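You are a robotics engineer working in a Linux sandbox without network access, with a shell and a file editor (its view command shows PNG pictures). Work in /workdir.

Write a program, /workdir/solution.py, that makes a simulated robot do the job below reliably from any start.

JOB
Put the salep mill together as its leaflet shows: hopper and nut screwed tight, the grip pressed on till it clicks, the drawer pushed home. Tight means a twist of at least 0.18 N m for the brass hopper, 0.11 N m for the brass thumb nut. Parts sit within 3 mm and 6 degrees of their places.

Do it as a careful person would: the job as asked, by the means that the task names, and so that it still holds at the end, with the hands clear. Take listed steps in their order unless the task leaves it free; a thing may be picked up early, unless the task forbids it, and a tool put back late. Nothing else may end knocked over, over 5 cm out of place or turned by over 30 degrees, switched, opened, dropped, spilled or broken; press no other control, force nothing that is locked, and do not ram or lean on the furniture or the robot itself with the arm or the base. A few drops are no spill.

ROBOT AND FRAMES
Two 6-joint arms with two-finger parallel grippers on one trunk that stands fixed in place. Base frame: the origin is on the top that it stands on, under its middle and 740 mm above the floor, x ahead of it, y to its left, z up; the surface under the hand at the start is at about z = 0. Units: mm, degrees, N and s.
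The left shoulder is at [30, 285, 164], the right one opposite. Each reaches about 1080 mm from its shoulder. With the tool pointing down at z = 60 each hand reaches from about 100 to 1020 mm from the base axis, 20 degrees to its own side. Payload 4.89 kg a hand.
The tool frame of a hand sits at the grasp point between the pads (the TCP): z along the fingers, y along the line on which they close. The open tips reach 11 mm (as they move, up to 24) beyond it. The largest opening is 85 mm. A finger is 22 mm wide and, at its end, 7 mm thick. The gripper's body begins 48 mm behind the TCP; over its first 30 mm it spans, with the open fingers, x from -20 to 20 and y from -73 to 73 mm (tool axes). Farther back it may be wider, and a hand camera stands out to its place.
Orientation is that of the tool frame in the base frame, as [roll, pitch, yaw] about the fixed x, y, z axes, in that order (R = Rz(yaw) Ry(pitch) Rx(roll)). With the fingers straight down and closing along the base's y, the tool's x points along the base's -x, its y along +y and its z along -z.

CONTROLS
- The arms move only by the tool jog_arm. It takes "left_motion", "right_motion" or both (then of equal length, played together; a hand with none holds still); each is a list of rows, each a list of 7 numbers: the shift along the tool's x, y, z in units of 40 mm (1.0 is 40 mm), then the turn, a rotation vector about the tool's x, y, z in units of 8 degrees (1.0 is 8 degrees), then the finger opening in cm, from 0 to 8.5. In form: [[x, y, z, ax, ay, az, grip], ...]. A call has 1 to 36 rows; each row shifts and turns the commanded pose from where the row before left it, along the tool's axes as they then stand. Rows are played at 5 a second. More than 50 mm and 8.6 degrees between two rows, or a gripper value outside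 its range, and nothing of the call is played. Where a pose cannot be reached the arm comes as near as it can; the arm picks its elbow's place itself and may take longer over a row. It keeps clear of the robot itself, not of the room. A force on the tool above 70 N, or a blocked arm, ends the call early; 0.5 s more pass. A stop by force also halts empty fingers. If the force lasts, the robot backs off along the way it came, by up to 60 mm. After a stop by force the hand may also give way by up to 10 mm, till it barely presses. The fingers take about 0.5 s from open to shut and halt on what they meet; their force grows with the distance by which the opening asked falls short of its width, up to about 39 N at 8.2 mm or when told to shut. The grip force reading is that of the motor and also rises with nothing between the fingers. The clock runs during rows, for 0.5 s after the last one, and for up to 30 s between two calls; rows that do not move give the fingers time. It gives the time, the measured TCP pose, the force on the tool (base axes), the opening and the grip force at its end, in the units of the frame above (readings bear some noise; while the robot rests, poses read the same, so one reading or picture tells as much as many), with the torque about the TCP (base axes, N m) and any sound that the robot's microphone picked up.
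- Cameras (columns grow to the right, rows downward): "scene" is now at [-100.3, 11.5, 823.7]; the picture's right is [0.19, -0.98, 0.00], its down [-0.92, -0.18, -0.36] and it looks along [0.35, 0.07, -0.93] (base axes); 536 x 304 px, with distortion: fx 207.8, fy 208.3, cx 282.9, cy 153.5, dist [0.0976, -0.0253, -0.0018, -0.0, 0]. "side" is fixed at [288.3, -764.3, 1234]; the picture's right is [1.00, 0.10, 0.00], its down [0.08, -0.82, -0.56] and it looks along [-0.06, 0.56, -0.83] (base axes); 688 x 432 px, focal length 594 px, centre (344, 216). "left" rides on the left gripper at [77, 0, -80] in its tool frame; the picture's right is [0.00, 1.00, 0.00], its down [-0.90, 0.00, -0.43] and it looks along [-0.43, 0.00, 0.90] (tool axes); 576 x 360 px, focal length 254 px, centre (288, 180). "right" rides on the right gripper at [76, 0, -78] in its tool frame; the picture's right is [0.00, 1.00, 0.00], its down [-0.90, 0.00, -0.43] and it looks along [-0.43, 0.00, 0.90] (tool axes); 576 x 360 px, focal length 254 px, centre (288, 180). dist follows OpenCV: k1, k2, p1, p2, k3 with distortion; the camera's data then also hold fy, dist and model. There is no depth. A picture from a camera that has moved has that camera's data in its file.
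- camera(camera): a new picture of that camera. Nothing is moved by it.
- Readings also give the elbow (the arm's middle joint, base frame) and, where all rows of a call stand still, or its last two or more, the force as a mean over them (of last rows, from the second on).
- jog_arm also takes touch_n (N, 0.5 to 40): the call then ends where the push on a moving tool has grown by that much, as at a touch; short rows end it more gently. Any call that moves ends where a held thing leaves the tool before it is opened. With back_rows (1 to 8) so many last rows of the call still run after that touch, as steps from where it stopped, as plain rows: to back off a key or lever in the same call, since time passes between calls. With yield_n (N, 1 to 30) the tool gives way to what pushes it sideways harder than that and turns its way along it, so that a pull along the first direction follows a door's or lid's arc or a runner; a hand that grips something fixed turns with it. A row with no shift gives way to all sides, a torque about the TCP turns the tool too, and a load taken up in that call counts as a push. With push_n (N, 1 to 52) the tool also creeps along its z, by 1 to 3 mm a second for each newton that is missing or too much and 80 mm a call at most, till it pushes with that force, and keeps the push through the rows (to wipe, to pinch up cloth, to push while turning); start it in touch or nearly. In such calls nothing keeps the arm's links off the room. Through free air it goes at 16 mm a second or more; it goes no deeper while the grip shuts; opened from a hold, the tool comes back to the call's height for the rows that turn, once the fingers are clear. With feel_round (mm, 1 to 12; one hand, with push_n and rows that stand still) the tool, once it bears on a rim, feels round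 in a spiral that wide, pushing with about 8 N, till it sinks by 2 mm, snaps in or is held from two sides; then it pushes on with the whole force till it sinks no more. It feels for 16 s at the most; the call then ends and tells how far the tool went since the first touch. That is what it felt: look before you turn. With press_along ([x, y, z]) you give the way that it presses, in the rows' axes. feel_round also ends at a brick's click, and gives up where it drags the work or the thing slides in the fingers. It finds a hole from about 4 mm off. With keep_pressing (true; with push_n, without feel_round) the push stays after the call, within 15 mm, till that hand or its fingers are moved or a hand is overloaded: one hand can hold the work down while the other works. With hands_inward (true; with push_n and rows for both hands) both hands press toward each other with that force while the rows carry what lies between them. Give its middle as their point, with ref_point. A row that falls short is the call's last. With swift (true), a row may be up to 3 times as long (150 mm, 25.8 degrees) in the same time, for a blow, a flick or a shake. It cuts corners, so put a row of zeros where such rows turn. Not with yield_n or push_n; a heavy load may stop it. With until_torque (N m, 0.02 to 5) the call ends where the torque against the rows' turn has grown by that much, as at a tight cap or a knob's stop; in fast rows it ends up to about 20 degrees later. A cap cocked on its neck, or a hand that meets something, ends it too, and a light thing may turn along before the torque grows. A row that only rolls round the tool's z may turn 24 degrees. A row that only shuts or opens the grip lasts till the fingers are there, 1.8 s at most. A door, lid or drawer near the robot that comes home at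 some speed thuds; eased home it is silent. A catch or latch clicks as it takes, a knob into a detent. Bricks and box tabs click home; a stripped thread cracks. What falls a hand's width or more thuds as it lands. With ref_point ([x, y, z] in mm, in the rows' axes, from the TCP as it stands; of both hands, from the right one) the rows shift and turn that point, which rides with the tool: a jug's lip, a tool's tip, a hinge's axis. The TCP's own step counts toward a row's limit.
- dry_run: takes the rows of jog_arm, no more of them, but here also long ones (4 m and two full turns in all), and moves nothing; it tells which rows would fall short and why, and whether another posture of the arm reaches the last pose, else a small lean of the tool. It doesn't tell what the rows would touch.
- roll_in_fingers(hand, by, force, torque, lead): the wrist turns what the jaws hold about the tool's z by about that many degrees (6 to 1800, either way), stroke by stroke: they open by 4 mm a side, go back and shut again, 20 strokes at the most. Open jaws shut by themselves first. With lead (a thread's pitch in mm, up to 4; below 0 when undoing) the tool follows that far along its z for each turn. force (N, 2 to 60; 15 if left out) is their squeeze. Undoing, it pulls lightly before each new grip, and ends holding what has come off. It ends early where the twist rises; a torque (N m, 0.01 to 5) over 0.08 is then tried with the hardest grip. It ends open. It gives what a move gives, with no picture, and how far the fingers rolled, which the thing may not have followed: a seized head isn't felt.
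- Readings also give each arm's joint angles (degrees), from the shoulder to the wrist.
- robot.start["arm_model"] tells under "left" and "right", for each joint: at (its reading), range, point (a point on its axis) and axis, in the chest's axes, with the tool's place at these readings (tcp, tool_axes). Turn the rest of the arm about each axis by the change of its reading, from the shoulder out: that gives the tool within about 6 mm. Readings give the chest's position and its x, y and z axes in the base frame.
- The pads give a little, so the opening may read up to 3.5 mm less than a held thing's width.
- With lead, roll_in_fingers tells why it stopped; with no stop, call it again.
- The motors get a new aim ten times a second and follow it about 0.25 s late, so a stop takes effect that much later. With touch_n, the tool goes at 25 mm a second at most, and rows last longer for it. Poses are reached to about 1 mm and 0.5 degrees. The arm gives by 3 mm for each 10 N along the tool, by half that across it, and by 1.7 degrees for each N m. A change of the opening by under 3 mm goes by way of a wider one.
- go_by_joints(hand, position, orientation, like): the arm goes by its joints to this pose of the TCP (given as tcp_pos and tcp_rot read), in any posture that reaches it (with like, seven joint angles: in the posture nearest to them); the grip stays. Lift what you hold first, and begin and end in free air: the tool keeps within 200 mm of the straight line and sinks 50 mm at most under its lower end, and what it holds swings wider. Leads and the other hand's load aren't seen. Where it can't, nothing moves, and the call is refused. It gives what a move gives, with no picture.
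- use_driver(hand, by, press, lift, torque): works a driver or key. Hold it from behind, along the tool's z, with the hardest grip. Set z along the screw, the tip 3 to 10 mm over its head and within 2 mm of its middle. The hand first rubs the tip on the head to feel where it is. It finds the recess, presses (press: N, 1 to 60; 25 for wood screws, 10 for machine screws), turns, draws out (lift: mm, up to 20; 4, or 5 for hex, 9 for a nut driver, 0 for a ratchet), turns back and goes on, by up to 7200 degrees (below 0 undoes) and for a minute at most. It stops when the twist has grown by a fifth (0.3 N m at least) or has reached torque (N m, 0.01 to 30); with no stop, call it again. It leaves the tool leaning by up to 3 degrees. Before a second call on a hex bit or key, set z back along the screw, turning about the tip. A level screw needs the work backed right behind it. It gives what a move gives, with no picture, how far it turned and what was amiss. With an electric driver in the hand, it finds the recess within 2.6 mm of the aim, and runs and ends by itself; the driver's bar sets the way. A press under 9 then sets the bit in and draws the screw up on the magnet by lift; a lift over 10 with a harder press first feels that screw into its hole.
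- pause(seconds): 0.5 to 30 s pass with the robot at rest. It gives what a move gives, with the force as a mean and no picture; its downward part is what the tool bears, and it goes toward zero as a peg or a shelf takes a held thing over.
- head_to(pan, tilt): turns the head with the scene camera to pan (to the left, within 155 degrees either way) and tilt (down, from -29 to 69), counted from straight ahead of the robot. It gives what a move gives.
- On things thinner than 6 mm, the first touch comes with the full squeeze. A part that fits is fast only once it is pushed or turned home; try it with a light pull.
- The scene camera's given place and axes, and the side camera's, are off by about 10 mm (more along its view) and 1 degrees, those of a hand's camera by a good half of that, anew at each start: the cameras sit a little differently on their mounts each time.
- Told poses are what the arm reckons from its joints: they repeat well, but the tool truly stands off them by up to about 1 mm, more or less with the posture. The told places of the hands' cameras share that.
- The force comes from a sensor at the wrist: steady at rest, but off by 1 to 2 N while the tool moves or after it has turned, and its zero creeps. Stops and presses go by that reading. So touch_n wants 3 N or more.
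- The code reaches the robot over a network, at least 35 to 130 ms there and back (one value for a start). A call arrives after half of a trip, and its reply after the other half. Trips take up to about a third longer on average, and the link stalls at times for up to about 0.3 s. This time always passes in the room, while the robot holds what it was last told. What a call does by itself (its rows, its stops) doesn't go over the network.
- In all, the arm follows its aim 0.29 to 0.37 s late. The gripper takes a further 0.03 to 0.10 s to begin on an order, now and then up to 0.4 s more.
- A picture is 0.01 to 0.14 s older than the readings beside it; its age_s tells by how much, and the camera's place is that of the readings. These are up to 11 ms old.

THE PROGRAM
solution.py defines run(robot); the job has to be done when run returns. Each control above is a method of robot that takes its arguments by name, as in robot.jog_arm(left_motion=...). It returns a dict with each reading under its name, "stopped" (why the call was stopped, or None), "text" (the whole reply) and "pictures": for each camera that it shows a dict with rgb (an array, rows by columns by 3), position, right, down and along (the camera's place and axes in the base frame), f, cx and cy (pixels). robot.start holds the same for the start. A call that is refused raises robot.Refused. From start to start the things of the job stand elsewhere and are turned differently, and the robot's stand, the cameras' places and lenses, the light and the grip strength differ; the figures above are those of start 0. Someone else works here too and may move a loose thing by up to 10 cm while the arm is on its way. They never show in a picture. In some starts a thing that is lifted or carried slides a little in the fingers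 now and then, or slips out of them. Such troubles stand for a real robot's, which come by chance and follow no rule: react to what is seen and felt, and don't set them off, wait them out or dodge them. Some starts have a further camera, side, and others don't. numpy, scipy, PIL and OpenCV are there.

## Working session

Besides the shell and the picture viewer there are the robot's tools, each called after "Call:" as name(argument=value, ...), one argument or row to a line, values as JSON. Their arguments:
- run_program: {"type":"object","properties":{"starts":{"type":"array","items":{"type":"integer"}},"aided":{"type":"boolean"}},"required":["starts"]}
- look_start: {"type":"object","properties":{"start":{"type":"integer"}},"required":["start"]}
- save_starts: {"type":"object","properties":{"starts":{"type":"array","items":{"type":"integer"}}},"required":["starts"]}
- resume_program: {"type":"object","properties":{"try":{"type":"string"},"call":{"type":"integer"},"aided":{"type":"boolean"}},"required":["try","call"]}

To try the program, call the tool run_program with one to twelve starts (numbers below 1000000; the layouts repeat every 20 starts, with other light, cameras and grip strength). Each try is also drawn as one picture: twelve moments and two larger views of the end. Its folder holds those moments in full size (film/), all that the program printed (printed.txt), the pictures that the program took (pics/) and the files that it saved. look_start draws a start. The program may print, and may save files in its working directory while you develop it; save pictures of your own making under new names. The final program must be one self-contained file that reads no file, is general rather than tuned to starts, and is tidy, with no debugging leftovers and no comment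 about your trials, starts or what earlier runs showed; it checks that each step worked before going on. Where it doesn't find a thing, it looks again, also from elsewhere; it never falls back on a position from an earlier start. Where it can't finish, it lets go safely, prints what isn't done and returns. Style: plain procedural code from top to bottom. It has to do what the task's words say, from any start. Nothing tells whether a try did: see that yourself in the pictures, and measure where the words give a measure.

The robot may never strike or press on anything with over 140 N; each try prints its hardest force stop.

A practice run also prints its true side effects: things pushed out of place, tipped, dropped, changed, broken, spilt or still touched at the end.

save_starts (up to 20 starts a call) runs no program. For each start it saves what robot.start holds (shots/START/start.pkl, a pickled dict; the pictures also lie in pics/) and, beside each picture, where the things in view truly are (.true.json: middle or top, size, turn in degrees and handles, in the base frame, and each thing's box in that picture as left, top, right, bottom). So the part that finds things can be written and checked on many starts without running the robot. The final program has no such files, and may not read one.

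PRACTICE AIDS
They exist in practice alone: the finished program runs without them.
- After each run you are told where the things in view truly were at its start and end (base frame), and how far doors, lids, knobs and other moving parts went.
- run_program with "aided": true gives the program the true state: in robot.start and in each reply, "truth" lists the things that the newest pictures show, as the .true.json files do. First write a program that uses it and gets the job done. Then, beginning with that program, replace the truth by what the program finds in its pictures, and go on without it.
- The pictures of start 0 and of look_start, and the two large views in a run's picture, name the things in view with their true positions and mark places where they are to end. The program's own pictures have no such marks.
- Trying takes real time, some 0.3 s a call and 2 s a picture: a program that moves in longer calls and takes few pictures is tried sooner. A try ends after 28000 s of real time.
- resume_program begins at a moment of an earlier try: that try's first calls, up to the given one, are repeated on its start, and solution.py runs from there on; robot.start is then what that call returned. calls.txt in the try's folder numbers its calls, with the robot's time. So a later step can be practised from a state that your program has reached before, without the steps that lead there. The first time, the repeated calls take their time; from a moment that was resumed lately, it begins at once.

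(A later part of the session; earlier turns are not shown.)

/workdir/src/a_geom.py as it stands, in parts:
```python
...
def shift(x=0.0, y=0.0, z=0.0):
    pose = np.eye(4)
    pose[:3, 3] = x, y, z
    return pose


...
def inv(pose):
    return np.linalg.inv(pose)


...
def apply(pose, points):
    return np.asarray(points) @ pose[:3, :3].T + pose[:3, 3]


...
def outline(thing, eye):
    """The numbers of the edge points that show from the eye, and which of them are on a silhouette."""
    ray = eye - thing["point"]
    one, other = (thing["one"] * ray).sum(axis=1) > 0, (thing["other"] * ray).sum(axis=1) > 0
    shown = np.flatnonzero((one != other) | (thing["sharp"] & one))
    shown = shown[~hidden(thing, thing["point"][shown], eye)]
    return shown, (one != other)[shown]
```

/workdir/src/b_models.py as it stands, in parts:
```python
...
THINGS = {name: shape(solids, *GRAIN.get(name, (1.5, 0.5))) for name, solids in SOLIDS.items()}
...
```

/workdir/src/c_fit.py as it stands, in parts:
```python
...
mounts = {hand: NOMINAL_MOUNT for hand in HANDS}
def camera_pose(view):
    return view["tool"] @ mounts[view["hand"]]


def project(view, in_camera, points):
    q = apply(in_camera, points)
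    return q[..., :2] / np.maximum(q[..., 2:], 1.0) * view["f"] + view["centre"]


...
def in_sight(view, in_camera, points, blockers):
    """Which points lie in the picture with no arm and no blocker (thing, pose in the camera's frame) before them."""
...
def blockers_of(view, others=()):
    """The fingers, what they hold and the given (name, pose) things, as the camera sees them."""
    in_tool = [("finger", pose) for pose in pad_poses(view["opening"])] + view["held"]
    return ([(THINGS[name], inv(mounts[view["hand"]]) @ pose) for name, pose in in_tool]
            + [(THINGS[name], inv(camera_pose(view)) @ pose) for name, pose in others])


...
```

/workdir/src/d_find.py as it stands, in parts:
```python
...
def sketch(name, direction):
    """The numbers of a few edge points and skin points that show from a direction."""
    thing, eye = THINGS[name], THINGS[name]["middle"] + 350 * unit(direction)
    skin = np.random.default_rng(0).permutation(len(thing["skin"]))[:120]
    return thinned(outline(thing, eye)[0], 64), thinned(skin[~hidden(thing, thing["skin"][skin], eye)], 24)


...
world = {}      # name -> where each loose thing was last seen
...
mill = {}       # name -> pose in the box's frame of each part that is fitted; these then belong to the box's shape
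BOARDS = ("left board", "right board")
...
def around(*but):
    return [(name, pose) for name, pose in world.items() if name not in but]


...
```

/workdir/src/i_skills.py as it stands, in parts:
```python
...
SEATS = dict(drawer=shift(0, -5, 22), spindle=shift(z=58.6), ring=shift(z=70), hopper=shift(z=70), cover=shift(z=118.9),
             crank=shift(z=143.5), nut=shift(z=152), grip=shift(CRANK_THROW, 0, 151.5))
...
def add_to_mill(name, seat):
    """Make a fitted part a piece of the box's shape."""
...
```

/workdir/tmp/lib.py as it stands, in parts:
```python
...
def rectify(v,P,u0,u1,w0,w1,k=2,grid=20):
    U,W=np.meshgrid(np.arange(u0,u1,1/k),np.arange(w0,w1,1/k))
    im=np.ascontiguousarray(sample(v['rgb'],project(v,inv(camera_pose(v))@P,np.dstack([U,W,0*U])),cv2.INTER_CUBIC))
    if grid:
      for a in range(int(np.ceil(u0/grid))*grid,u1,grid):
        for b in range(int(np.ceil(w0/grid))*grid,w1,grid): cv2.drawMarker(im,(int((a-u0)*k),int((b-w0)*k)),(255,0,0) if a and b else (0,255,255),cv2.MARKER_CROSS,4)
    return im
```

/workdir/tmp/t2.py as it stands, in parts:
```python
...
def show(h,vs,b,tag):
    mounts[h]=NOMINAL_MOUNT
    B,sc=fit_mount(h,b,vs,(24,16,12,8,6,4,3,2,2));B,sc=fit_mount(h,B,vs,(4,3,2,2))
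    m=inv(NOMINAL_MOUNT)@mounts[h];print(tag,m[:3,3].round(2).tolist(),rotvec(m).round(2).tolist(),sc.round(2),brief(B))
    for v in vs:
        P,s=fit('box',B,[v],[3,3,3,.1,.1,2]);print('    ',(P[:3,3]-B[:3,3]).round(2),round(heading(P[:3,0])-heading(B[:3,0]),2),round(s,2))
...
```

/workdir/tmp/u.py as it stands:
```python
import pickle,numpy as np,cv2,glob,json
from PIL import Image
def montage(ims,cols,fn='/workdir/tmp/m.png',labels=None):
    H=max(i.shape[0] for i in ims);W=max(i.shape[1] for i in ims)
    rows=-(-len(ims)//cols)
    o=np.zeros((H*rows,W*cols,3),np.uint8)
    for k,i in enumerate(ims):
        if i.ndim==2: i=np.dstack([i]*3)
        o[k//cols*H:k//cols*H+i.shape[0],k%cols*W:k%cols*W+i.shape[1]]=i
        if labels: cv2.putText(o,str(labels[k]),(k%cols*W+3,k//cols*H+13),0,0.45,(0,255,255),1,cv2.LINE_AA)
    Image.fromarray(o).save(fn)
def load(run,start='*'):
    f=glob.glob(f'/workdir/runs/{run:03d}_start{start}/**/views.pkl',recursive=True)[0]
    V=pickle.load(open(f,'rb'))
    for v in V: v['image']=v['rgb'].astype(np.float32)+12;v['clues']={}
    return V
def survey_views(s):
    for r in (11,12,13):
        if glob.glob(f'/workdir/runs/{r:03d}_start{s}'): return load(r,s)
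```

```bash
cd /workdir && ls runs/015_start0 && f=$(find runs/015_start0 -name log.txt) && grep '^#' $f | cut -c1-200 | head -90
```

```text
calls.txt
film
film.png
log.txt
pics
printed.txt
solution.py
states.pkl
views.pkl
# STEP take_stock call 2 t 1.9
# fit_mount left [-4.5  1.2 10.6] [0.65 0.7  0.76 0.46 0.63 0.73 0.  ] 
# fit_mount right [  6.   -7.9 -13.9] [0.64 0.68 0.63 0.57 0.71 0.69 0.49] 
# spot hopper [295.9, 275.6, 6.2] y3.4 t12.4 0.64 ERR [-0.1, -0.5, 0.1] true y73.0 t12 
# spot cover [132.0, -240.4, 0.8] y-1.2 t0.4 0.78 ERR [-0.0, 0.6, 0.8] true y105.0 t0 
# spot drawer [177.1, 227.1, 7.8] y117.3 t8.1 0.71 ERR [0.6, 0.1, -0.2] true y117.0 t8 (12s)
# spot crank [116.7, -43.0, 0.0] y28.9 t0.0 0.60 ERR [-0.7, -0.1, -0.5] true y29.0 t0 (4s)
# spot grip [393.6, -310.1, 10.0] y-1.3 t0.0 0.75 ERR [-0.4, -0.1, 0.3] true y-18.0 t0 
# spot nut [436.8, -54.1, 0.0] y-0.7 t0.0 0.71 ERR [-0.2, -0.1, 0.3] true y-148.0 t0 
# spot spindle [172.0, 144.8, 0.0] y0.2 t0.0 0.64 ERR [-0.0, -0.2, 0.0] true y-95.0 t0 (4s)
# spot ring [346.0, 95.1, 10.0] y93.5 t0.0 0.75 ERR [0.0, 0.1, 0.0] true y-86.0 t0 (20s)
# face_front [288.5, -66.4, 0.0] y-98.1 t0.0 ERR [-0.5, -0.4, 0.0] true y-98.0 t0 
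# STEP slide_drawer_in call 36 t 96.4
# choose_grasp drawer right [-0.0, -28.0, 33.6] y-90.0 t168.0 [ 67. 584. 131.   6.   0. 141.] 
# follow drawer [0.59] d2.0 [178.0, 227.5, 9.5] y117.3 t8.3 ERR [1.4, 0.5, 1.5] true y117.0 t8 
# SETBACK the right hand did not get to its place (out of reach)
# choose_grasp drawer left [-0.0, -28.0, 33.6] y90.0 t168.0 [ -9.  70. 126.   2.  -5.  36.] 
# follow drawer [0.6] d3.6 [178.0, 225.6, 9.2] y117.0 t11.6 ERR [0.5, -0.9, 1.4] true y117.0 t8 
# follow drawer [0.65] d3.1 [176.5, 225.6, 9.1] y117.3 t8.7 ERR [-0.1, -0.7, 0.9] true y117.0 t8 
# SETBACK the left hand did not get to its place (out of reach)
# choose_grasp drawer left [-14.3, -42.8, 48.1] y-0.0 t168.0 [-27. 127. 140.   1.   9. -35.] 
# follow drawer [0.65] d2.9 [177.1, 227.8, 9.9] y117.4 t9.2 ERR [0.3, 0.7, 2.1] true y117.0 t8 
# follow drawer [0.6] d0.8 [176.7, 228.0, 9.2] y117.5 t9.3 ERR [-0.2, 0.6, 1.4] true y117.0 t8 
# load drawer [0.55, 0.62] [-0.5, 0.4, 1.8] [0.1, -0.6, 0.0]  ERR [-0.8, 1.0, 0.4] true y117.0 t9
# load drawer [0.69, 0.67] [-0.0, 0.3, 0.3] [-0.3, -0.2, 0.1]  ERR [-0.5, -0.6, 1.0] true y-98.0 t1
# follow box [0.63] d0.7 [287.8, -66.7, -0.0] y-98.4 t0.0 ERR [-1.2, -0.7, -0.0] true y-98.0 t0 
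# load drawer [0.64, 0.64] [-0.1, -0.0, 0.3] [-0.2, 0.0, -0.1]  ERR [-0.5, -0.1, -0.0] true y-98.0 t0
# follow box [0.5, 0.41, 0.14, 0.19, 0.17, 0.15] d0.3 [288.1, -66.8, -0.0] y-98.4 t0.0 ERR [-1.0, -0.8, -0.0] true y-98.0 t0 
# STEP push_drawer_home call 67 t 164.2
# follow box [0.43, 0.1, 0.09, 0.1, 0.12, 0.1] d0.8 [288.2, -66.0, -0.0] y-97.8 t0.0 ERR [-0.8, -0.0, -0.0] true y-98.0 t0 
# follow box [0.53] d0.1 [288.1, -66.1, -0.0] y-97.9 t0.0 ERR [-0.9, -0.1, -0.0] true y-98.0 t0 
# sight_box [288.3, -66.1, -0.5] y-97.9 t0.0 0.56 
# sight_part drawer [-0.8, -5.4, 22.0] y-0.2 t0.1 0.60 
# sight_part drawer [0.1, -9.4, 22.1] y-0.7 t0.1 0.45 
# sight_part drawer [-0.9, -13.8, 22.0] y1.6 t0.0 0.39 
# sight_part drawer [0.3, -20.4, 22.0] y-1.7 t0.1 0.32 
# sight_part drawer [0.8, -25.0, 22.0] y-0.6 t0.1 0.35 
# sight_part drawer [-0.2, -28.0, 22.0] y0.4 t0.0 0.34 
# sight_part drawer [-0.8, -34.4, 22.0] y1.0 t0.0 0.30 
# sight_part drawer [1.0, -39.0, 22.0] y-1.7 t0.1 0.26 
# sight_part drawer [-0.0, -43.2, 22.0] y0.8 t0.0 0.26 
# sight_part drawer [-0.3, -47.5, 22.0] y0.7 t0.0 0.22 
# sight_part drawer [-0.1, -55.3, 22.0] y-0.3 t0.0 0.18 
# sight_part drawer [-0.3, -59.5, 22.0] y0.9 t0.0 0.15 
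# STEP insert spindle call 77 t 186.7
# choose_grasp spindle left [0.0, 0.0, 82.7] y180.0 t180.0 [-41. 165. 161.   0.   0.  41.] 
# follow spindle [0.67] d0.3 [171.8, 145.1, -0.0] y0.2 t0.0 ERR [-0.2, 0.1, -0.0] true y-95.0 t0 
# follow spindle [0.66] d0.1 [171.8, 145.1, -0.0] y0.2 t0.0 ERR [-0.2, 0.1, -0.0] true y-95.0 t0 
# load spindle [0.57, 0.61] [0.1, 0.1, 0.0] [-0.1, 0.2, 0.1]  ERR [-0.6, -0.1, -0.0] true y-95.0 t0
# load spindle [0.6, 0.6] [-0.1, 0.0, -0.0] [-0.0, 0.1, 0.1]  ERR [0.3, 0.1, -0.1] true y-148.0 t0
# follow box [0.79] d0.7 [288.7, -66.4, 0.0] y-98.2 t0.0 ERR [-0.3, -0.4, 0.0] true y-98.0 t0 
# load spindle [0.6, 0.61] [-0.0, -0.0, -0.0] [0.0, -0.0, 0.1]  ERR [0.2, -0.4, 0.4] true y-148.0 t0
# follow box [0.76] d0.2 [288.6, -66.3, 0.0] y-98.2 t0.0 ERR [-0.4, -0.3, 0.0] true y-98.0 t0 
# sight_box [288.6, -66.3, 0.1] y-98.2 t0.0 0.76 
# height_over [0.1, 0.2, 0.5] y-0.1 t0.4 
# height_over [0.1, 0.0, 0.4] y-0.1 t0.3 
# follow box [0.78] d0.2 [288.8, -66.2, -0.0] y-98.2 t0.0 ERR [-0.2, -0.2, -0.0] true y-98.0 t0 
# sight_box [288.8, -66.2, -0.0] y-98.2 t0.0 0.78 
# sight_part spindle [0.2, -0.1, 58.0] y45.1 t0.1 0.71 
# STEP insert ring call 100 t 225.5
# choose_grasp ring left [6.2, 6.2, 34.9] y45.0 t155.0 [-27. 203.  59. -24.  -6. -14.] (3s)
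# follow ring [0.69] d36.3 [345.9, 95.2, 10.0] y57.2 t0.0 ERR [-0.1, 0.2, -0.0] true y-86.0 t0 
# SETBACK the ring or a thing near it has moved
# choose_grasp ring right [-7.6, 4.4, 34.9] y150.0 t155.0 [ 53. 390.  61. -23. -10. -23.] 
# follow ring [0.66] d36.4 [346.2, 94.8, 10.0] y93.7 t0.0 ERR [0.2, -0.2, 0.0] true y-86.0 t0 
# SETBACK the ring or a thing near it has moved
# choose_grasp ring left [6.2, 6.2, 34.9] y45.0 t155.0 [-27. 203.  59. -24.  -6. -13.] 
# follow ring [0.69] d49.6 [345.9, 95.3, 10.0] y44.1 t0.0 ERR [-0.1, 0.3, -0.0] true y-86.0 t0 
# SETBACK the ring or a thing near it has moved
# choose_grasp ring left [6.2, -6.2, 34.9] y135.0 t155.0 [-24. 404. 140.  23. -10.  21.] 
# follow ring [0.56] d49.5 [346.1, 94.9, 10.0] y93.5 t0.0 ERR [0.1, -0.1, -0.0] true y-86.0 t0 
# SETBACK the ring or a thing near it has moved
# choose_grasp ring left [6.2, 6.2, 34.9] y45.0 t155.0 [-27. 203.  59. -24.  -6. -14.] 
# follow ring [0.7] d30.0 [345.9, 94.8, 10.0] y63.5 t0.0 ERR [-0.1, -0.2, 0.0] true y-86.0 t0 
# SETBACK the ring or a thing near it has moved
# choose_grasp ring right [-7.6, 4.4, 34.9] y150.0 t155.0 [ 51. 383.  60. -24.  -7. -16.] 
# follow ring [0.7] d30.7 [346.3, 94.9, 10.0] y94.2 t0.0 ERR [0.3, -0.1, 0.0] true y-86.0 t0 
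# SETBACK the ring or a thing near it has moved
# choose_grasp ring left [6.2, 6.2, 34.9] y45.0 t155.0 [-27. 203.  59. -24.  -6. -13.] 
# follow ring [0.68] d41.3 [346.0, 95.2, 10.0] y52.9 t0.0 ERR [-0.0, 0.2, -0.0] true y-86.0 t0 
# SETBACK the ring or a thing near it has moved
# choose_grasp ring right [-7.6, 4.4, 34.9] y150.0 t155.0 [ 53. 396.  63. -22. -12. -28.] 
# follow ring [0.72] d40.8 [346.1, 94.6, 10.0] y93.7 t0.0 ERR [0.1, -0.4, 0.0] true y-86.0 t0 
# SETBACK the ring or a thing near it has moved
# STEP clear_hands call 122 t 302.3
# STEP park left call 122 t 302.3
# STEP park right call 122 t 302.3
# REPORT dra 0.1/0 spi 0.4/0 rin 181.0/0 hop 354.0/12 cov 263.5/0 cra 224.6/0 nut 212.7/0 gri 315.7/0 crank dir 127.0
# cpu 86.460839123
```

```bash
cd /workdir && cat > tmp/show.py <<'E'
# usage: show.py run start name idx... ; crops round the thing with overlay
exec(open('/workdir/tmp/lib.py').read())
def setup(v):
    mounts.update(v['mounts']);world.clear();world.update(v['world']);mill.clear();THINGS['box']=THINGS['bare box']
    for n,p in v['mill'].items(): mill[n]=p
    if mill: add_to_mill(n,p)
    sketch.cache_clear()
def crop(v,name,P,size=300,over=True,full=False,rad=None,extra=()):
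    th=THINGS[name];C=inv(camera_pose(v))@P;c=project(v,C,th['middle']);r=1.35*(rad or th['radius'])*v['f']/apply(C,th['middle'])[2]
    k=size/(2*r);M=np.array([[k,0,size/2-k*c[0]],[0,k,size/2-k*c[1]]]);sz=(size,size)
    if full: k=size/576;M=np.array([[k,0,0],[0,k,0.]]);sz=(size,int(size*360/576))
    im=cv2.warpAffine(v['rgb'],M,sz,flags=cv2.INTER_CUBIC)
    if over:
      for n,Q in [(name,P)]+list(extra):
        th=THINGS[n];C=inv(camera_pose(v))@Q
        s=outline(th,inv(C)[:3,3])[0];vis=in_sight(v,C,th['point'][s],blockers_of(dict(v,held=[h for h in v['held'] if h[0]!=n]),around(n,'box' if n in mill else n)))
        for (a,b),ok in zip(project(v,C,th['point'][s])@M[:,:2].T+M[:,2],vis):
            if 0<=a<sz[0]-1 and 0<=b<sz[1]-1: im[int(b+.5),int(a+.5)]=(0,255,0) if ok else (255,0,0)
    return im
if __name__=='__main__' and sys.argv[0].endswith('show.py'):
    V=load(int(sys.argv[1]),sys.argv[2]);n=sys.argv[3];ims=[];L=[]
    if len(sys.argv)==4:
        for i,v in enumerate(V): print(i,v['call'],v['hand'][0],'/'.join(v['by'][-2:]),end='; ')
        sys.exit()
    for i in map(int,sys.argv[4:]):
        v=V[i];setup(v)
        if n=='full': ims.append(crop(v,'box',world['box'],576,full=True,extra=around('box','leaflet',*BOARDS)+[(a,v['tool']@b) for a,b in v['held']]));L.append(i);continue
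        W=V[min(i+1,len(V)-1)]['world']
        P=v['tool']@v['held'][0][1] if v['held'] and v['held'][0][0]==n else W.get(n,world.get(n)) if n in W or n in world else world['box']@mill.get(n,SEATS[n])
        ims+=[crop(v,n,P,280,False),crop(v,n,P,280)];L+=[i,'']
    montage(ims,2 if n=='full' else 4,labels=L)
E
export OMP_NUM_THREADS=1 OPENBLAS_NUM_THREADS=1; python tmp/show.py 15 0 ring; python tmp/show.py 15 0 ring 30 31 32 33
```

```text
0 5 r take_stock/survey; 1 7 r take_stock/survey; 2 9 r take_stock/survey; 3 11 r take_stock/survey; 4 14 l take_stock/survey; 5 16 l take_stock/survey; 6 18 l take_stock/survey; 7 20 l take_stock/survey; 8 22 l take_stock/calibrate; 9 24 l take_stock/calibrate; 10 26 l take_stock/calibrate; 11 29 r take_stock/calibrate; 12 31 r take_stock/calibrate; 13 33 r take_stock/calibrate; 14 36 l face_front/look_at; 15 39 r pick/take; 16 45 l pick/take; 17 47 l pick/take; 18 52 l pick/take; 19 54 l pick/take; 20 58 l fetch/pick; 21 61 l slide_drawer_in/fetch; 22 64 l attempt/slide_drawer_in; 23 70 r push_drawer_home/work_at_box; 24 77 r attempt/push_drawer_home; 25 81 l pick/take; 26 83 l pick/take; 27 88 l fetch/pick; 28 91 l insert/fetch; 29 94 l attempt/insert; 30 100 l attempt/insert; 31 103 l pick/take; 32 106 r pick/take; 33 109 l pick/take; 34 111 l pick/take; 35 113 l pick/take; 36 116 r pick/take; 37 119 l pick/take; 38 122 r pick/take; 
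```

View /workdir/tmp/m.png

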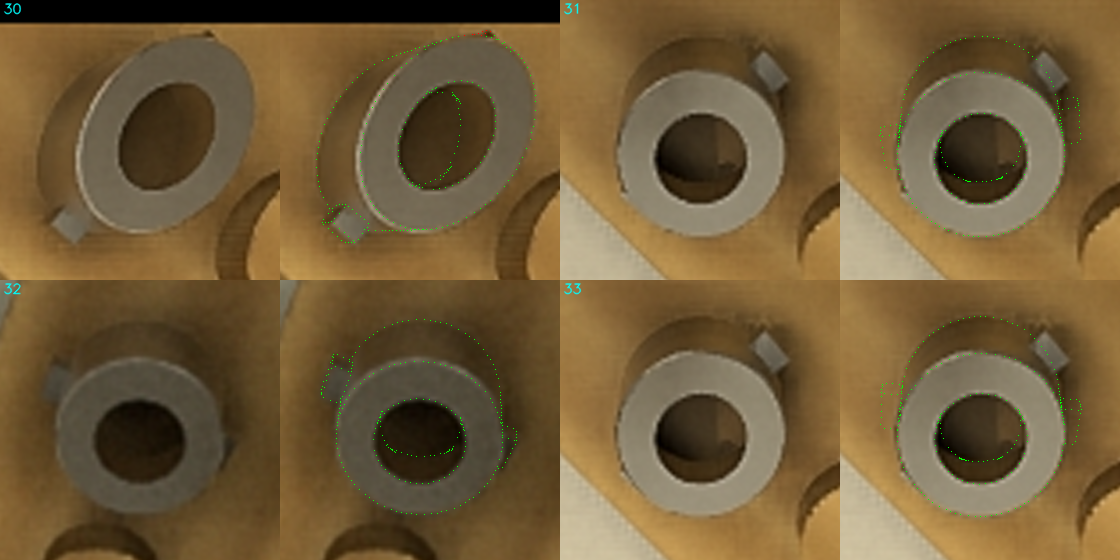

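```bash
cd /workdir && grep -B4 'SETBACK.*get to' runs/015_start0/log.txt | cut -c1-330; echo; grep -v sight_part runs/015_start6/log.txt | sed -n '/STEP slide/,/STEP insert/p' | cut -c1-230 | head -75
```

```text
39 came camer=right 109.5       view 15
# follow drawer [0.59] d2.0 [178.0, 227.5, 9.5] y117.3 t8.3 ERR [1.4, 0.5, 1.5] true y117.0 t8 
40 jog_ right=7 111.0 [196.1, 239.0, 137.9] [176.7, 4.7, 27.0] [-1.3, -0.1, -1.6] [-0.14, -0.1, 0.11] 67.2 0.2 ['right hand out of reach, approached as far as the arm can: row 2 (row 2: the arm would meet the other arm; sho']
41 jog_ right=6 112.0 [196.2, 239.1, 136.8] [176.7, 4.7, 27.0] [-0.9, 0.2, -1.9] [-0.18, -0.05, 0.11] 67.2 0.1 ['right hand out of reach, approached as far as the arm can: row 1 (row 1: the arm would meet the other arm; sho']
# SETBACK the right hand did not get to its place (out of reach)
--
47 came camer=left 126.5       view 17
# follow drawer [0.65] d3.1 [176.5, 225.6, 9.1] y117.3 t8.7 ERR [-0.1, -0.7, 0.9] true y117.0 t8 
48 jog_ left_=11 touch=6 129.1 [196.2, 239.6, 65.0] [-174.6, -5.0, -153.3] [-0.1, 0.6, -0.5] [-0.09, 0.01, 0.0] 67.2 0.0 ["left hand out of reach, approached as far as the arm can: row 7 (row 7: the arm would meet the robot's body; s"]
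49 jog_ left_=5 touch=6 130.1 [196.2, 239.6, 65.0] [-174.6, -5.0, -153.3] [0.1, 0.0, 0.0] [-0.01, 0.01, 0.0] 67.2 0.1 ["left hand out of reach, approached as far as the arm can: row 1 (row 1: the arm would meet the robot's body; s"]
# SETBACK the left hand did not get to its place (out of reach)

# STEP slide_drawer_in call 38 t 127.6
# choose_grasp drawer left [0.0, -26.0, 33.8] y90.0 t180.0 [ -23.  118.  122.    0.    0. -108.] 
39 jog_ left_=18 132.7 [209.8, 212.9, 149.0] [-179.7, -0.1, 49.5] [2.5, -3.1, -4.7] [0.34, 0.26, -0.12] 67.2 0.1 
40 came camer=left 132.7       view 16
# follow drawer [0.43, 0.43, 0.37] d0.9 [225.8, 232.1, 10.0] y-40.5 t0.0 ERR [-1.0, -0.8, -0.0] true y-40.0 t0 
41 jog_ left_=7 135.8 [209.0, 212.4, 78.4] [179.9, 0.1, 49.6] [2.7, -2.8, -4.7] [0.29, 0.29, -0.1] 67.2 0.1 
42 came camer=left 135.8       view 17
# SETBACK the drawer is not where it was
43 jog_ left_=4 138.5 [208.5, 212.7, 148.1] [179.9, 0.1, 49.6] [2.3, -3.1, -5.2] [0.33, 0.24, -0.11] 67.2 0.1 
44 jog_ left_=18 143.1 [219.2, 225.1, 246.8] [-180.0, 0.3, 179.8] [-0.3, 0.2, 0.2] [-0.03, -0.04, 0.0] 60.5 0.1 
45 came camer=left 143.1       view 18
# spot drawer [227.5, 233.2, 8.5] y-40.4 t1.5 0.65 ERR [0.4, -0.1, -1.8] true y-40.0 t0 
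# choose_grasp drawer left [0.0, -26.0, 33.8] y-90.0 t180.0 [-24. 121. 119.  -0.   1.  74.] 
46 jog_ left_=8 147.1 [209.9, 212.6, 150.1] [179.6, 1.6, -130.4] [-1.5, 1.0, 2.8] [-0.11, -0.16, 0.06] 67.2 0.1 
47 came camer=left 147.1       view 19
# follow drawer [0.56] d2.0 [226.2, 232.7, 10.0] y-40.1 t0.0 ERR [-0.6, -0.1, 0.0] true y-40.0 t0 
# follow spindle [0.45, 0.44, 0.26] d0.7 [323.1, 262.1, 10.0] y1.1 t0.0 ERR [0.1, 0.1, -0.0] true y86.0 t0 
48 jog_ left_=7 149.8 [209.4, 212.9, 78.9] [179.8, 0.1, -130.0] [-2.4, 0.8, 2.3] [-0.05, -0.32, 0.06] 67.2 0.0 
49 came camer=left 149.8       view 20
# follow drawer [0.47, 0.54, 0.53] d0.8 [226.8, 232.2, 10.0] y-40.4 t0.0 ERR [-0.1, -0.7, 0.0] true y-40.0 t0 
50 jog_ left_=9 touch=6 153.5 [210.4, 211.8, 44.1] [-179.9, -0.1, -130.4] [0.3, 0.4, -0.4] [-0.06, 0.04, 0.01] 67.2 0.0 
51 jog_ left_=3 155.1 [210.5, 211.8, 44.4] [180.0, -0.2, -130.4] [0.3, 0.0, 0.0] [-0.01, 0.03, 0.01] 58.0 38.9 
52 jog_ left_=5 156.8 [210.0, 212.6, 89.0] [180.0, -0.1, -130.4] [0.6, -0.4, -1.2] [0.04, 0.11, -0.01] 58.0 38.7 
53 came camer=left 156.8       view 21
# load drawer [0.51, 0.51] [0.5, -1.0, -0.1] [-0.0, 0.4, -0.1]  ERR [0.0, -0.8, 0.1] true y-40.0 t0
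54 jog_ left_=4 158.5 [210.1, 212.9, 164.7] [180.0, -0.2, -130.4] [0.5, 0.2, -1.4] [-0.03, 0.08, -0.02] 58.0 38.3 
55 jog_ left_=8 160.9 [116.4, 53.2, 163.8] [-179.7, 0.4, 176.9] [1.5, -1.2, -2.6] [0.12, 0.19, -0.07] 58.0 39.1 
56 came camer=left 160.9       view 22
# load drawer [0.55, 0.53] [0.2, -0.0, -0.2] [-0.1, 0.1, -0.1]  ERR [-0.9, -0.1, 0.3] true y-93.0 t1
# SETBACK the box is not where it was
57 jog_ left_=18 165.7 [418.3, 455.9, 406.4] [144.8, 0.1, -175.0] [1.7, -0.8, -3.8] [0.34, 0.23, 0.08] 58.0 38.7 
58 jog_ right=19 170.3 [244.6, 46.1, 259.9] [-179.7, 0.0, -120.0] [0.7, 2.3, 2.9] [-0.39, 0.15, 0.02] 59.9 0.0 
59 came camer=right 170.3       view 23
# spot box [244.4, 45.9, 0.0] y-93.0 t0.0 0.75 ERR [-0.6, -0.1, 0.0] true y-93.0 t0 
60 jog_ right=19 175.4 [418.6, -456.1, 405.3] [-145.0, -0.1, 175.0] [0.4, -0.8, -2.3] [-0.1, 0.07, -0.05] 59.9 0.1 
61 jog_ left_=11 178.3 [345.5, 291.4, 165.1] [-179.6, 0.7, -150.5] [0.5, -0.3, -1.1] [-0.01, 0.09, -0.03] 58.0 39.1 
62 jog_ left_=8 180.7 [344.8, 291.7, 74.0] [-179.8, 0.4, -150.1] [1.1, -1.0, -1.7] [0.11, 0.16, -0.03] 58.0 38.5 
63 jog_ left_=7 touch=5 182.8 [345.0, 291.4, 48.9] [-179.8, 0.4, -150.1] [-0.2, 0.4, 0.0] [-0.07, -0.02, 0.01] 58.0 39.0 
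# TRULY MOVED burr spindle [323.0, 262.0, 63.0] 86.0 [294.0, 191.0, 20.0] 116.0 97
64 jog_ left_=6 touch=4 184.6 [345.8, 291.8, 44.2] [-179.9, 0.4, -150.1] [-0.5, 0.2, 0.6] [-0.04, -0.04, -0.01] 58.0 39.0 ['stopped in row 6 (left hand): the force on the tool changed by as much as was asked; the commanded pose no
# TRULY MOVED burr spindle [294.0, 191.0, 20.0] 116.0 [252.0, 140.0, 10.0] 69.0 97
65 jog_ left_=3 186.1 [345.8, 291.8, 44.2] [-179.9, 0.4, -150.1] [-0.5, 0.1, 0.2] [-0.03, -0.06, -0.01] 66.9 0.0 
66 jog_ left_=6 188.1 [345.2, 291.6, 149.1] [-179.8, 0.4, -150.1] [0.1, 0.3, -0.7] [-0.04, 0.03, -0.03] 66.9 0.0 
# choose_grasp drawer left [0.0, -26.0, 33.8] y90.0 t180.0 [   1.  184.  123.    0.    0. -151.] 
67 jog_ left_=24 194.0 [344.9, 292.2, 148.5] [179.9, 0.0, 30.0] [3.6, -3.8, -6.8] [0.38, 0.43, -0.16] 66.9 0.1 
68 came camer=left 194.0       view 24
# follow drawer [0.48, 0.47, 0.47, 0.48] d1.9 [367.6, 305.4, 10.1] y-59.8 t2.0 ERR [-1.1, -0.7, -0.0] true y-60.0 t0 
# follow spindle [0.06, 0.19] d0.0 [323.1, 262.1, 10.0] y1.1 t0.0 ERR [71.1, 122.1, 53.0] true y69.0 t97 
69 jog_ left_=7 198.0 [344.9, 291.3, 81.8] [-178.2, -0.5, 30.1] [3.7, -2.9, -6.4] [0.28, 0.42, -0.15] 66.9 0.1 
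70 came camer=left 198.0       view 25
# follow drawer [0.39, 0.4, 0.39, 0.4, 0.2] d2.0 [368.2, 304.5, 10.0] y-60.1 t0.0 ERR [-0.6, -1.0, -0.0] true y-60.0 t0 
71 jog_ left_=10 touch=6 202.5 [345.8, 292.0, 43.9] [-179.7, 0.2, 30.1] [0.2, -0.5, -0.7] [0.07, 0.04, 0.0] 66.9 0.0 
72 jog_ left_=3 204.1 [345.9, 292.0, 44.2] [-179.7, 0.2, 30.1] [0.4, -0.3, -0.7] [0.04, 0.06, 0.0] 58.0 39.1 
73 jog_ left_=5 205.8 [345.3, 291.7, 88.8] [-179.7, 0.2, 30.1] [0.1, -0.5, -1.2] [0.05, 0.02, -0.02] 58.0 39.0 
74 came camer=left 205.8       view 26
# load drawer [0.47, 0.49] [0.1, -0.6, -0.4] [-0.3, -0.3, -0.1]  ERR [-0.3, 0.4, 0.3] true y-60.0 t0
75 jog_ left_=4 207.5 [344.8, 291.6, 164.1] [-179.7, 0.2, 30.1] [-0.4, 0.4, -0.7] [-0.07, -0.05, -0.02] 58.0 38.6 
76 jog_ left_=12 210.7 [114.8, 53.2, 163.5] [-179.4, -0.1, -3.2] [0.2, 0.4, -1.5] [-0.05, 0.04, -0.02] 58.0 38.7 
77 came camer=left 210.7       view 27
# load drawer [0.39, 0.51] [-0.5, 0.1, 2.3] [-0.5, -3.7, -0.0]  ERR [0.4, 0.7, 1.4] true y-93.0 t4
# follow box [0.58] d0.2 [244.4, 46.1, -0.0] y-93.1 t0.0 ERR [-0.6, 0.1, -0.0] true y-93.0 t0 
78 jog_ left_=7 213.1 [113.0, 53.4, 97.6] [-179.2, -3.9, -3.1] [0.4, -0.3, -1.2] [0.02, 0.07, 0.0] 58.0 38.0 
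79 jog_ left_=10 touch=6 215.8 [113.8, 52.7, 57.5] [-179.1, -3.9, -3.1] [-0.2, -0.2, -0.5] [0.04, -0.01, 0.0] 58.0 38.4 
80 came camer=left 215.8       view 28
# load drawer [0.51, 0.51] [0.1, 0.0, 0.0] [-0.2, -0.1, 0.1]  ERR [0.6, 0.3, 0.6] true y-93.0 t1
# SETBACK the box is not where it was
81 jog_ left_=6 218.2 [113.6, 53.0, 164.9] [-179.1, -3.9, -3.1] [-0.6, 0.4, -1.0] [-0.04, -0.08, -0.03] 58.0 38.9 
82 jog_ left_=25 224.2 [418.1, 454.8, 407.8] [144.8, 0.2, -175.0] [-3.4, 2.9, 3.7] [-0.52, -0.32, -0.14] 58.0 38.7 
83 jog_ right=19 228.7 [244.1, 45.3, 259.2] [-180.0, -0.1, -120.1] [0.6, 2.5, 2.6] [-0.42, 0.13, 0.02] 59.9 0.1 
84 came camer=right 228.7       view 29
# spot box [244.6, 46.5, 0.0] y-93.1 t0.0 0.74 ERR [-0.4, 0.5, 0.0] true y-93.0 t0 
85 jog_ right=19 233.8 [418.4, -456.1, 405.2] [-145.1, 0.0, 175.0] [0.4, -0.3, -1.3] [-0.07, 0.06, -0.04] 59.9 0.1 
86 jog_ left_=10 236.5 [379.3, 299.7, 165.9] [-178.8, -3.8, 179.8] [-3.6, 2.9, 4.9] [-0.27, -0.5, 0.17] 58.0 38.7 
87 jog_ left_=8 238.9 [378.3, 299.7, 74.3] [-178.8, -3.8, 179.8] [-4.0, 2.9, 4.7] [-0.27, -0.55, 0.16] 58.0 39.0 
88 jog_ left_=7 touch=5 241.0 [379.7, 300.0, 49.4] [-178.8, -3.8, -179.7] [0.6, -0.1, -0.5] [0.02, 0.09, -0.01] 58.0 38.3 
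```

```bash
cd /workdir && export OMP_NUM_THREADS=1 OPENBLAS_NUM_THREADS=1; python tmp/show.py 15 6 full 16 17 22 27 28 24; python tmp/show.py 15 6 x | cut -c 500-
```

```text
 19 47 l pick/take; 20 49 l pick/take; 21 53 l fetch/pick; 22 56 l slide_drawer_in/fetch; 23 59 r search/look_at; 24 68 l pick/take; 25 70 l pick/take; 26 74 l fetch/pick; 27 77 l slide_drawer_in/fetch; 28 80 l attempt/slide_drawer_in; 29 84 r search/look_at; 30 94 r pick/take; 31 96 r pick/take; 32 100 r fetch/pick; 33 103 r slide_drawer_in/fetch; 34 106 r attempt/slide_drawer_in; 35 112 l push_drawer_home/work_at_box; 36 115 l search/look_at; 37 118 r push_drawer_home/work_at_box; 38 125 l push_drawer_home/work_at_box; 39 131 r push_drawer_home/work_at_box; 40 137 l push_drawer_home/work_at_box; 41 142 l push_drawer_home/work_at_box; 42 146 r search/look_at; 43 148 r push_drawer_home/work_at_box; 44 155 l push_drawer_home/work_at_box; 
```

View /workdir/tmp/m.png

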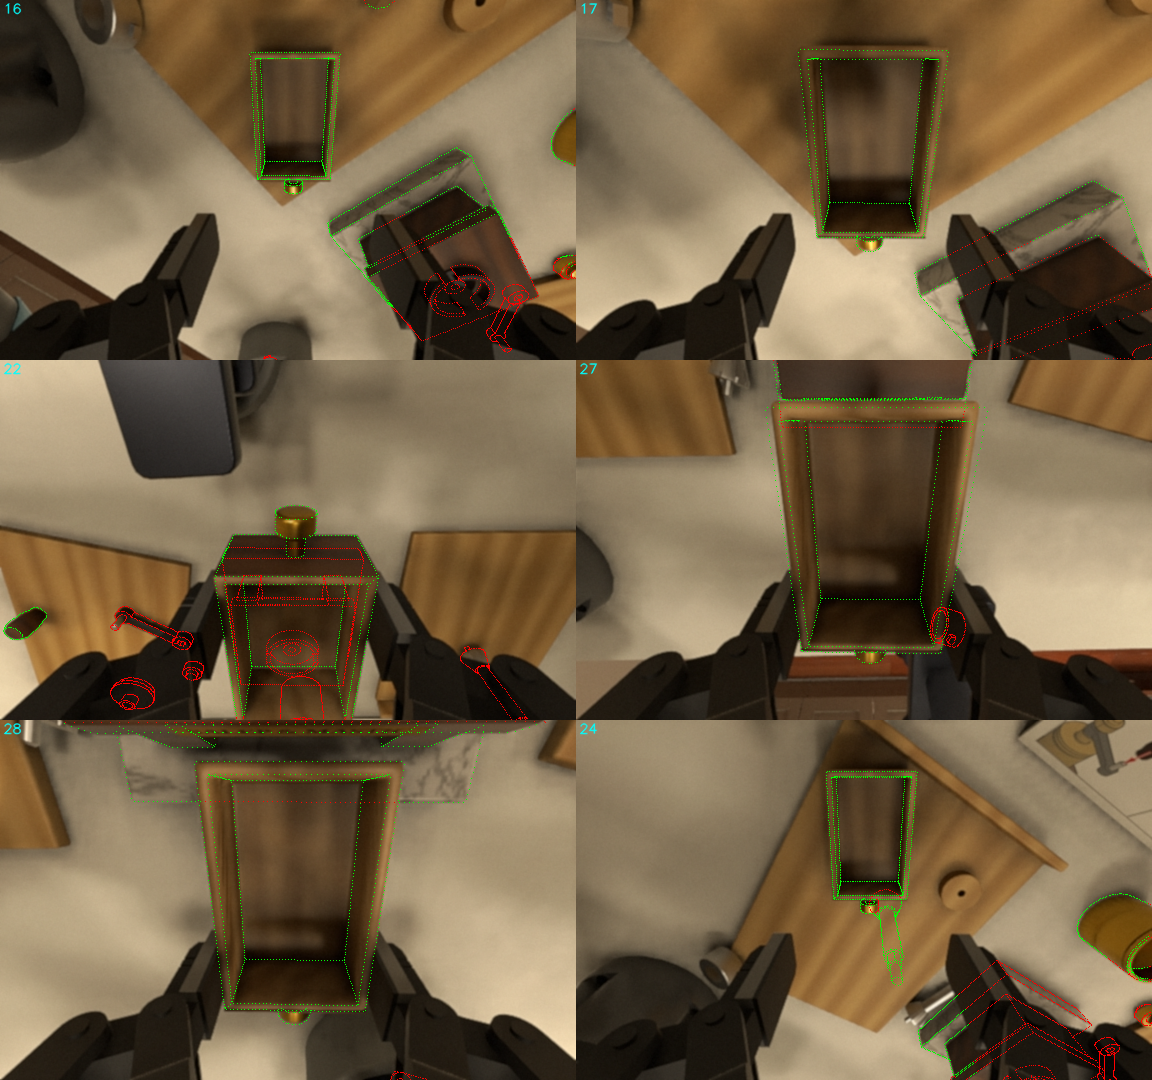

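```bash
cd /workdir && grep -v sight_part runs/015_start9/log.txt | sed -n '/STEP insert spindle/,/STEP insert ring/p' | grep -E '^#|came' | cut -c1-170 | head -20; grep -v sight_part runs/015_start3/log.txt | grep -B32 'did not sink' | cut -c1-210;  grep -E 'TRULY|follow box' runs/015_start3/log.txt | cut -c1-170
```

```text
# STEP insert spindle call 64 t 173.2
# choose_grasp spindle left [0.0, 0.0, 82.7] y180.0 t180.0 [-12. 272. 171.  -0.   0.  13.] 
67 came camer=left 182.4       view 22
# SETBACK the spindle is not where it was
69 came camer=left 185.5       view 23
# spot spindle [398.2, 214.5, 10.0] y0.3 t0.0 0.48 ERR [0.2, -0.5, -0.0] true y68.0 t0 
72 came camer=right 195.6       view 24
# spot spindle [403.4, 223.2, 10.0] y-1.3 t0.0 0.28 ERR [5.4, 8.2, 0.0] true y68.0 t0 
# spot spindle [398.2, 214.6, 10.0] y3.7 t0.0 0.50 ERR [0.2, -0.4, 0.0] true y68.0 t0 
75 came camer=left 207.2       view 25
# spot spindle [397.5, 215.0, 10.0] y2.8 t0.0 0.44 ERR [-0.5, -0.0, -0.0] true y68.0 t0 
# choose_grasp spindle left [0.0, 0.0, 82.7] y-135.0 t180.0 [-11. 271. 171.  -0.   0.  59.] 
77 came camer=left 210.7       view 26
# SETBACK the spindle is not where it was
79 came camer=left 214.9       view 27
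# spot spindle [398.7, 214.1, 10.0] y1.2 t0.0 0.53 ERR [0.7, -0.9, -0.0] true y68.0 t0 
# choose_grasp spindle left [0.0, 0.0, 82.7] y45.0 t180.0 [ -12.  273.  171.   -0.    0. -122.] 
81 came camer=left 218.8       view 28
# follow spindle [0.54] d0.8 [398.0, 214.5, 10.0] y1.2 t0.0 ERR [-0.0, -0.5, -0.0] true y68.0 t0 
# follow nut [0.51] d1.8 [476.0, 11.1, -0.0] y-0.5 t0.0 ERR [-1.0, -1.9, 0.2] true y-85.0 t0 
107 came camer=left 246.3       view 36
# follow ring [0.69] d0.8 [415.2, 94.2, -0.0] y33.3 t0.0 ERR [0.2, 0.2, -0.0] true y34.0 t0 
108 jog_ left_=9 touch=6 249.1 [420.9, 97.2, 29.3] [179.9, -25.0, -146.5] [0.3, -0.6, -0.1] [0.06, 0.04, -0.04] 49.6 0.0 
109 jog_ left_=3 250.6 [420.6, 97.2, 29.3] [179.9, -25.0, -146.5] [0.8, -0.1, -0.3] [0.01, 0.09, -0.03] 38.8 44.7 
110 jog_ left_=5 252.3 [420.2, 97.4, 74.6] [179.9, -25.0, -146.5] [-0.1, -0.4, -1.3] [0.04, 0.0, -0.01] 38.8 44.4 
111 came camer=left 252.3       view 37
# load ring [0.59, 0.59] [0.3, -1.0, 0.0] [0.0, -0.2, -0.0]  ERR [-0.2, 0.4, 0.4] true y34.0 t0
112 jog_ left_=7 254.5 [420.5, 97.6, 208.0] [180.0, -24.9, -146.5] [0.0, 0.0, -1.2] [-0.01, 0.01, 0.0] 38.8 44.7 
113 jog_ left_=6 256.4 [266.3, 29.6, 206.9] [-179.8, -25.1, -175.7] [0.3, 0.6, -2.1] [-0.09, 0.05, 0.04] 38.8 44.6 
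114 came camer=left 256.4       view 38
# load ring [0.64, 0.67] [0.0, 0.1, 0.1] [0.0, 0.2, 0.0]  ERR [0.5, -0.3, -0.4] true y5.0 t0
# follow box [0.7] d0.2 [260.0, 27.9, 0.0] y-175.7 t0.0 ERR [-0.0, -0.1, 0.0] true y-176.0 t0 
115 jog_ left_=6 258.6 [266.2, 28.8, 151.9] [179.7, -25.1, -175.5] [-0.5, 1.0, -1.9] [-0.14, -0.07, 0.08] 38.8 44.7 
116 jog_ left_=10 touch=6 261.3 [266.9, 28.7, 112.6] [179.6, -25.1, -175.5] [0.4, -0.4, -1.1] [0.04, 0.07, -0.02] 38.8 44.8 
117 came camer=left 261.3       view 39
# load ring [0.63, 0.63] [-0.0, 0.0, 0.0] [0.1, -0.1, -0.1]  ERR [0.1, 0.0, 0.2] true y5.0 t0
# follow box [0.65] d0.3 [259.7, 28.1, -0.0] y-176.0 t0.0 ERR [-0.3, 0.0, -0.0] true y-176.0 t0 
# sight_box [259.8, 28.3, -0.1] y-175.9 t0.2 0.7 
118 jog_ left_=2 262.7 [266.9, 28.7, 112.7] [179.7, -25.1, -175.5] [0.0, -0.5, -1.2] [0.05, 0.01, -0.03] 38.8 44.6 
119 jog_ left_=2 263.8 [265.7, 28.5, 111.9] [179.6, -24.6, -176.0] [0.1, -0.5, -1.1] [0.05, 0.0, -0.05] 38.8 44.2 
120 jog_ left_=2 264.9 [266.7, 29.0, 112.2] [179.6, -24.9, -175.5] [0.4, -0.8, -1.0] [0.1, 0.04, -0.06] 38.8 44.6 
121 jog_ left_=2 266.1 [266.7, 29.0, 112.2] [179.6, -24.9, -175.6] [0.2, -0.6, -1.0] [0.07, 0.03, -0.05] 38.8 45.2 
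122 jog_ left_=9 touch=5 268.2 [266.0, 28.3, 104.9] [179.7, -24.9, -175.6] [0.1, 0.1, 0.8] [-0.04, -0.05, 0.01] 38.8 44.8 ['stopped in row 8 (left hand): the force on the tool changed by as much as was asked; t
# height_over [-0.4, -0.4, 5.6] y0.1 t0.1 
123 jog_ left_=5 push_=8 feel_=3 275.5 [264.0, 32.0, 105.0] [-179.9, -24.6, -176.0] [0.5, -0.7, 0.7] [0.05, -0.04, -0.02] 38.8 44.8 ['the left tool went since the first touch: [-2.1, 3.6, 0.0]', 'stopped in row
# height_over [-2.0, 3.3, 5.7] y-0.2 t0.6 
124 jog_ left_=9 push_=4 278.0 [264.3, 33.1, 106.1] [-179.5, -24.7, -164.4] [0.1, -3.8, 2.9] [-0.03, 0.13, -0.05] 38.4 44.3 
# height_over [-1.4, 2.8, 6.8] y11.6 t0.8 
125 jog_ left_=9 push_=4 280.5 [263.7, 32.2, 105.1] [-179.9, -24.4, -175.8] [-0.2, -0.9, 0.8] [0.01, -0.03, 0.02] 38.4 44.3 
# height_over [-2.2, 3.5, 5.7] y0.0 t0.7 
126 jog_ left_=9 push_=4 283.0 [264.1, 30.2, 105.9] [-179.9, -24.6, 172.0] [0.4, -1.0, 2.9] [-0.11, 0.17, 0.08] 38.4 45.2 
# height_over [-2.0, 2.9, 6.6] y-12.2 t0.6 
# SETBACK the ring did not sink into its seat
# follow box [0.72] d1.0 [259.6, 28.5, -0.0] y-175.7 t0.0 ERR [-0.4, 0.5, -0.0] true y-176.0 t0 
# follow box [0.5] d0.2 [259.8, 28.6, -0.0] y-175.7 t0.0 ERR [-0.2, 0.6, -0.0] true y-176.0 t0 
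# follow box [0.5, 0.5] d0.4 [259.4, 28.4, -0.0] y-175.8 t0.0 ERR [-0.6, 0.4, -0.0] true y-176.0 t0 
# follow box [0.6] d0.6 [259.7, 27.9, -0.0] y-175.8 t0.0 ERR [-0.3, -0.1, -0.0] true y-176.0 t0 
# follow box [0.7] d0.2 [259.8, 27.7, 0.0] y-175.6 t0.0 ERR [-0.2, -0.3, 0.0] true y-176.0 t0 
# follow box [0.68] d0.3 [259.7, 28.0, 0.0] y-175.8 t0.0 ERR [-0.3, 0.0, 0.0] true y-176.0 t0 
# follow box [0.73] d0.2 [259.9, 28.0, 0.0] y-175.8 t0.0 ERR [-0.1, 0.0, 0.0] true y-176.0 t0 
# follow box [0.7] d0.2 [260.0, 27.9, 0.0] y-175.7 t0.0 ERR [-0.0, -0.1, 0.0] true y-176.0 t0 
# follow box [0.65] d0.3 [259.7, 28.1, -0.0] y-176.0 t0.0 ERR [-0.3, 0.0, -0.0] true y-176.0 t0 
# TRULY MOVED ring burr [400.0, 80.0, 10.0] 45.0 [417.0, 135.0, 10.0] 41.0 0
```

```bash
cd /workdir && export OMP_NUM_THREADS=1 OPENBLAS_NUM_THREADS=1; cat > tmp/t4.py <<'E'
exec(open('/workdir/tmp/show.py').read())
ims=[];L=[]
for s in range(20):
    V=survey_views(s)
    try: M=pickle.load(open('/workdir/tmp/mounts.pkl','rb'));mounts.update(M[s])
    except Exception as e: print(s,e)
    W=pickle.load(open(f'/workdir/tmp/world{s}.pkl','rb'));B=W['box']
    def d(v):
        p=apply(inv(B),camera_pose(v)[:3,3])-[0,0,80];return np.linalg.norm(p)+2*np.hypot(*p[:2])
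    v=min(V,key=d)
    ims.append(np.clip(rectify(v,B@shift(z=80),-36,36,-36,36,3,0).astype(float)**.7*6,0,255).astype(np.uint8));L.append(s)
montage(ims,5,labels=L)
E
python tmp/t4.py
```

```text
(no output)
```

View /workdir/tmp/m.png

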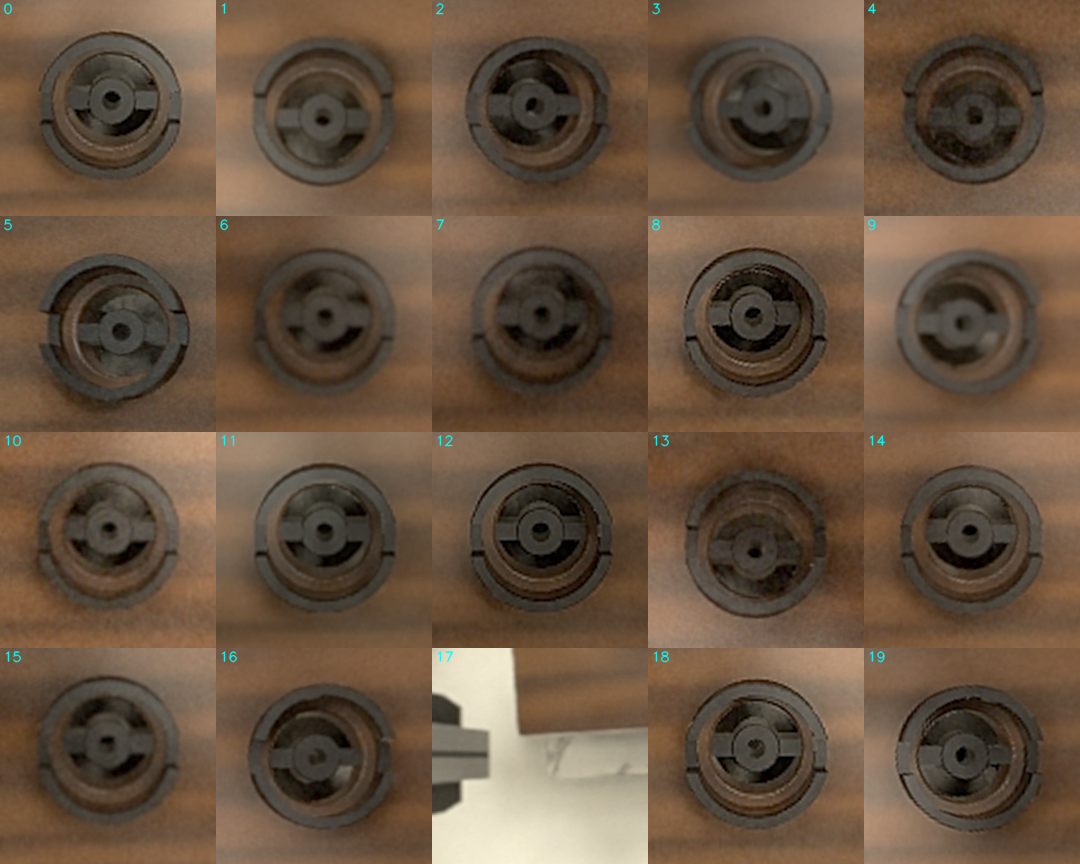

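```bash
cd /workdir && export OMP_NUM_THREADS=1 OPENBLAS_NUM_THREADS=1; python tmp/show.py 15 9 spindle 22 23 24 26 28 29
```

```text
(no output)
```

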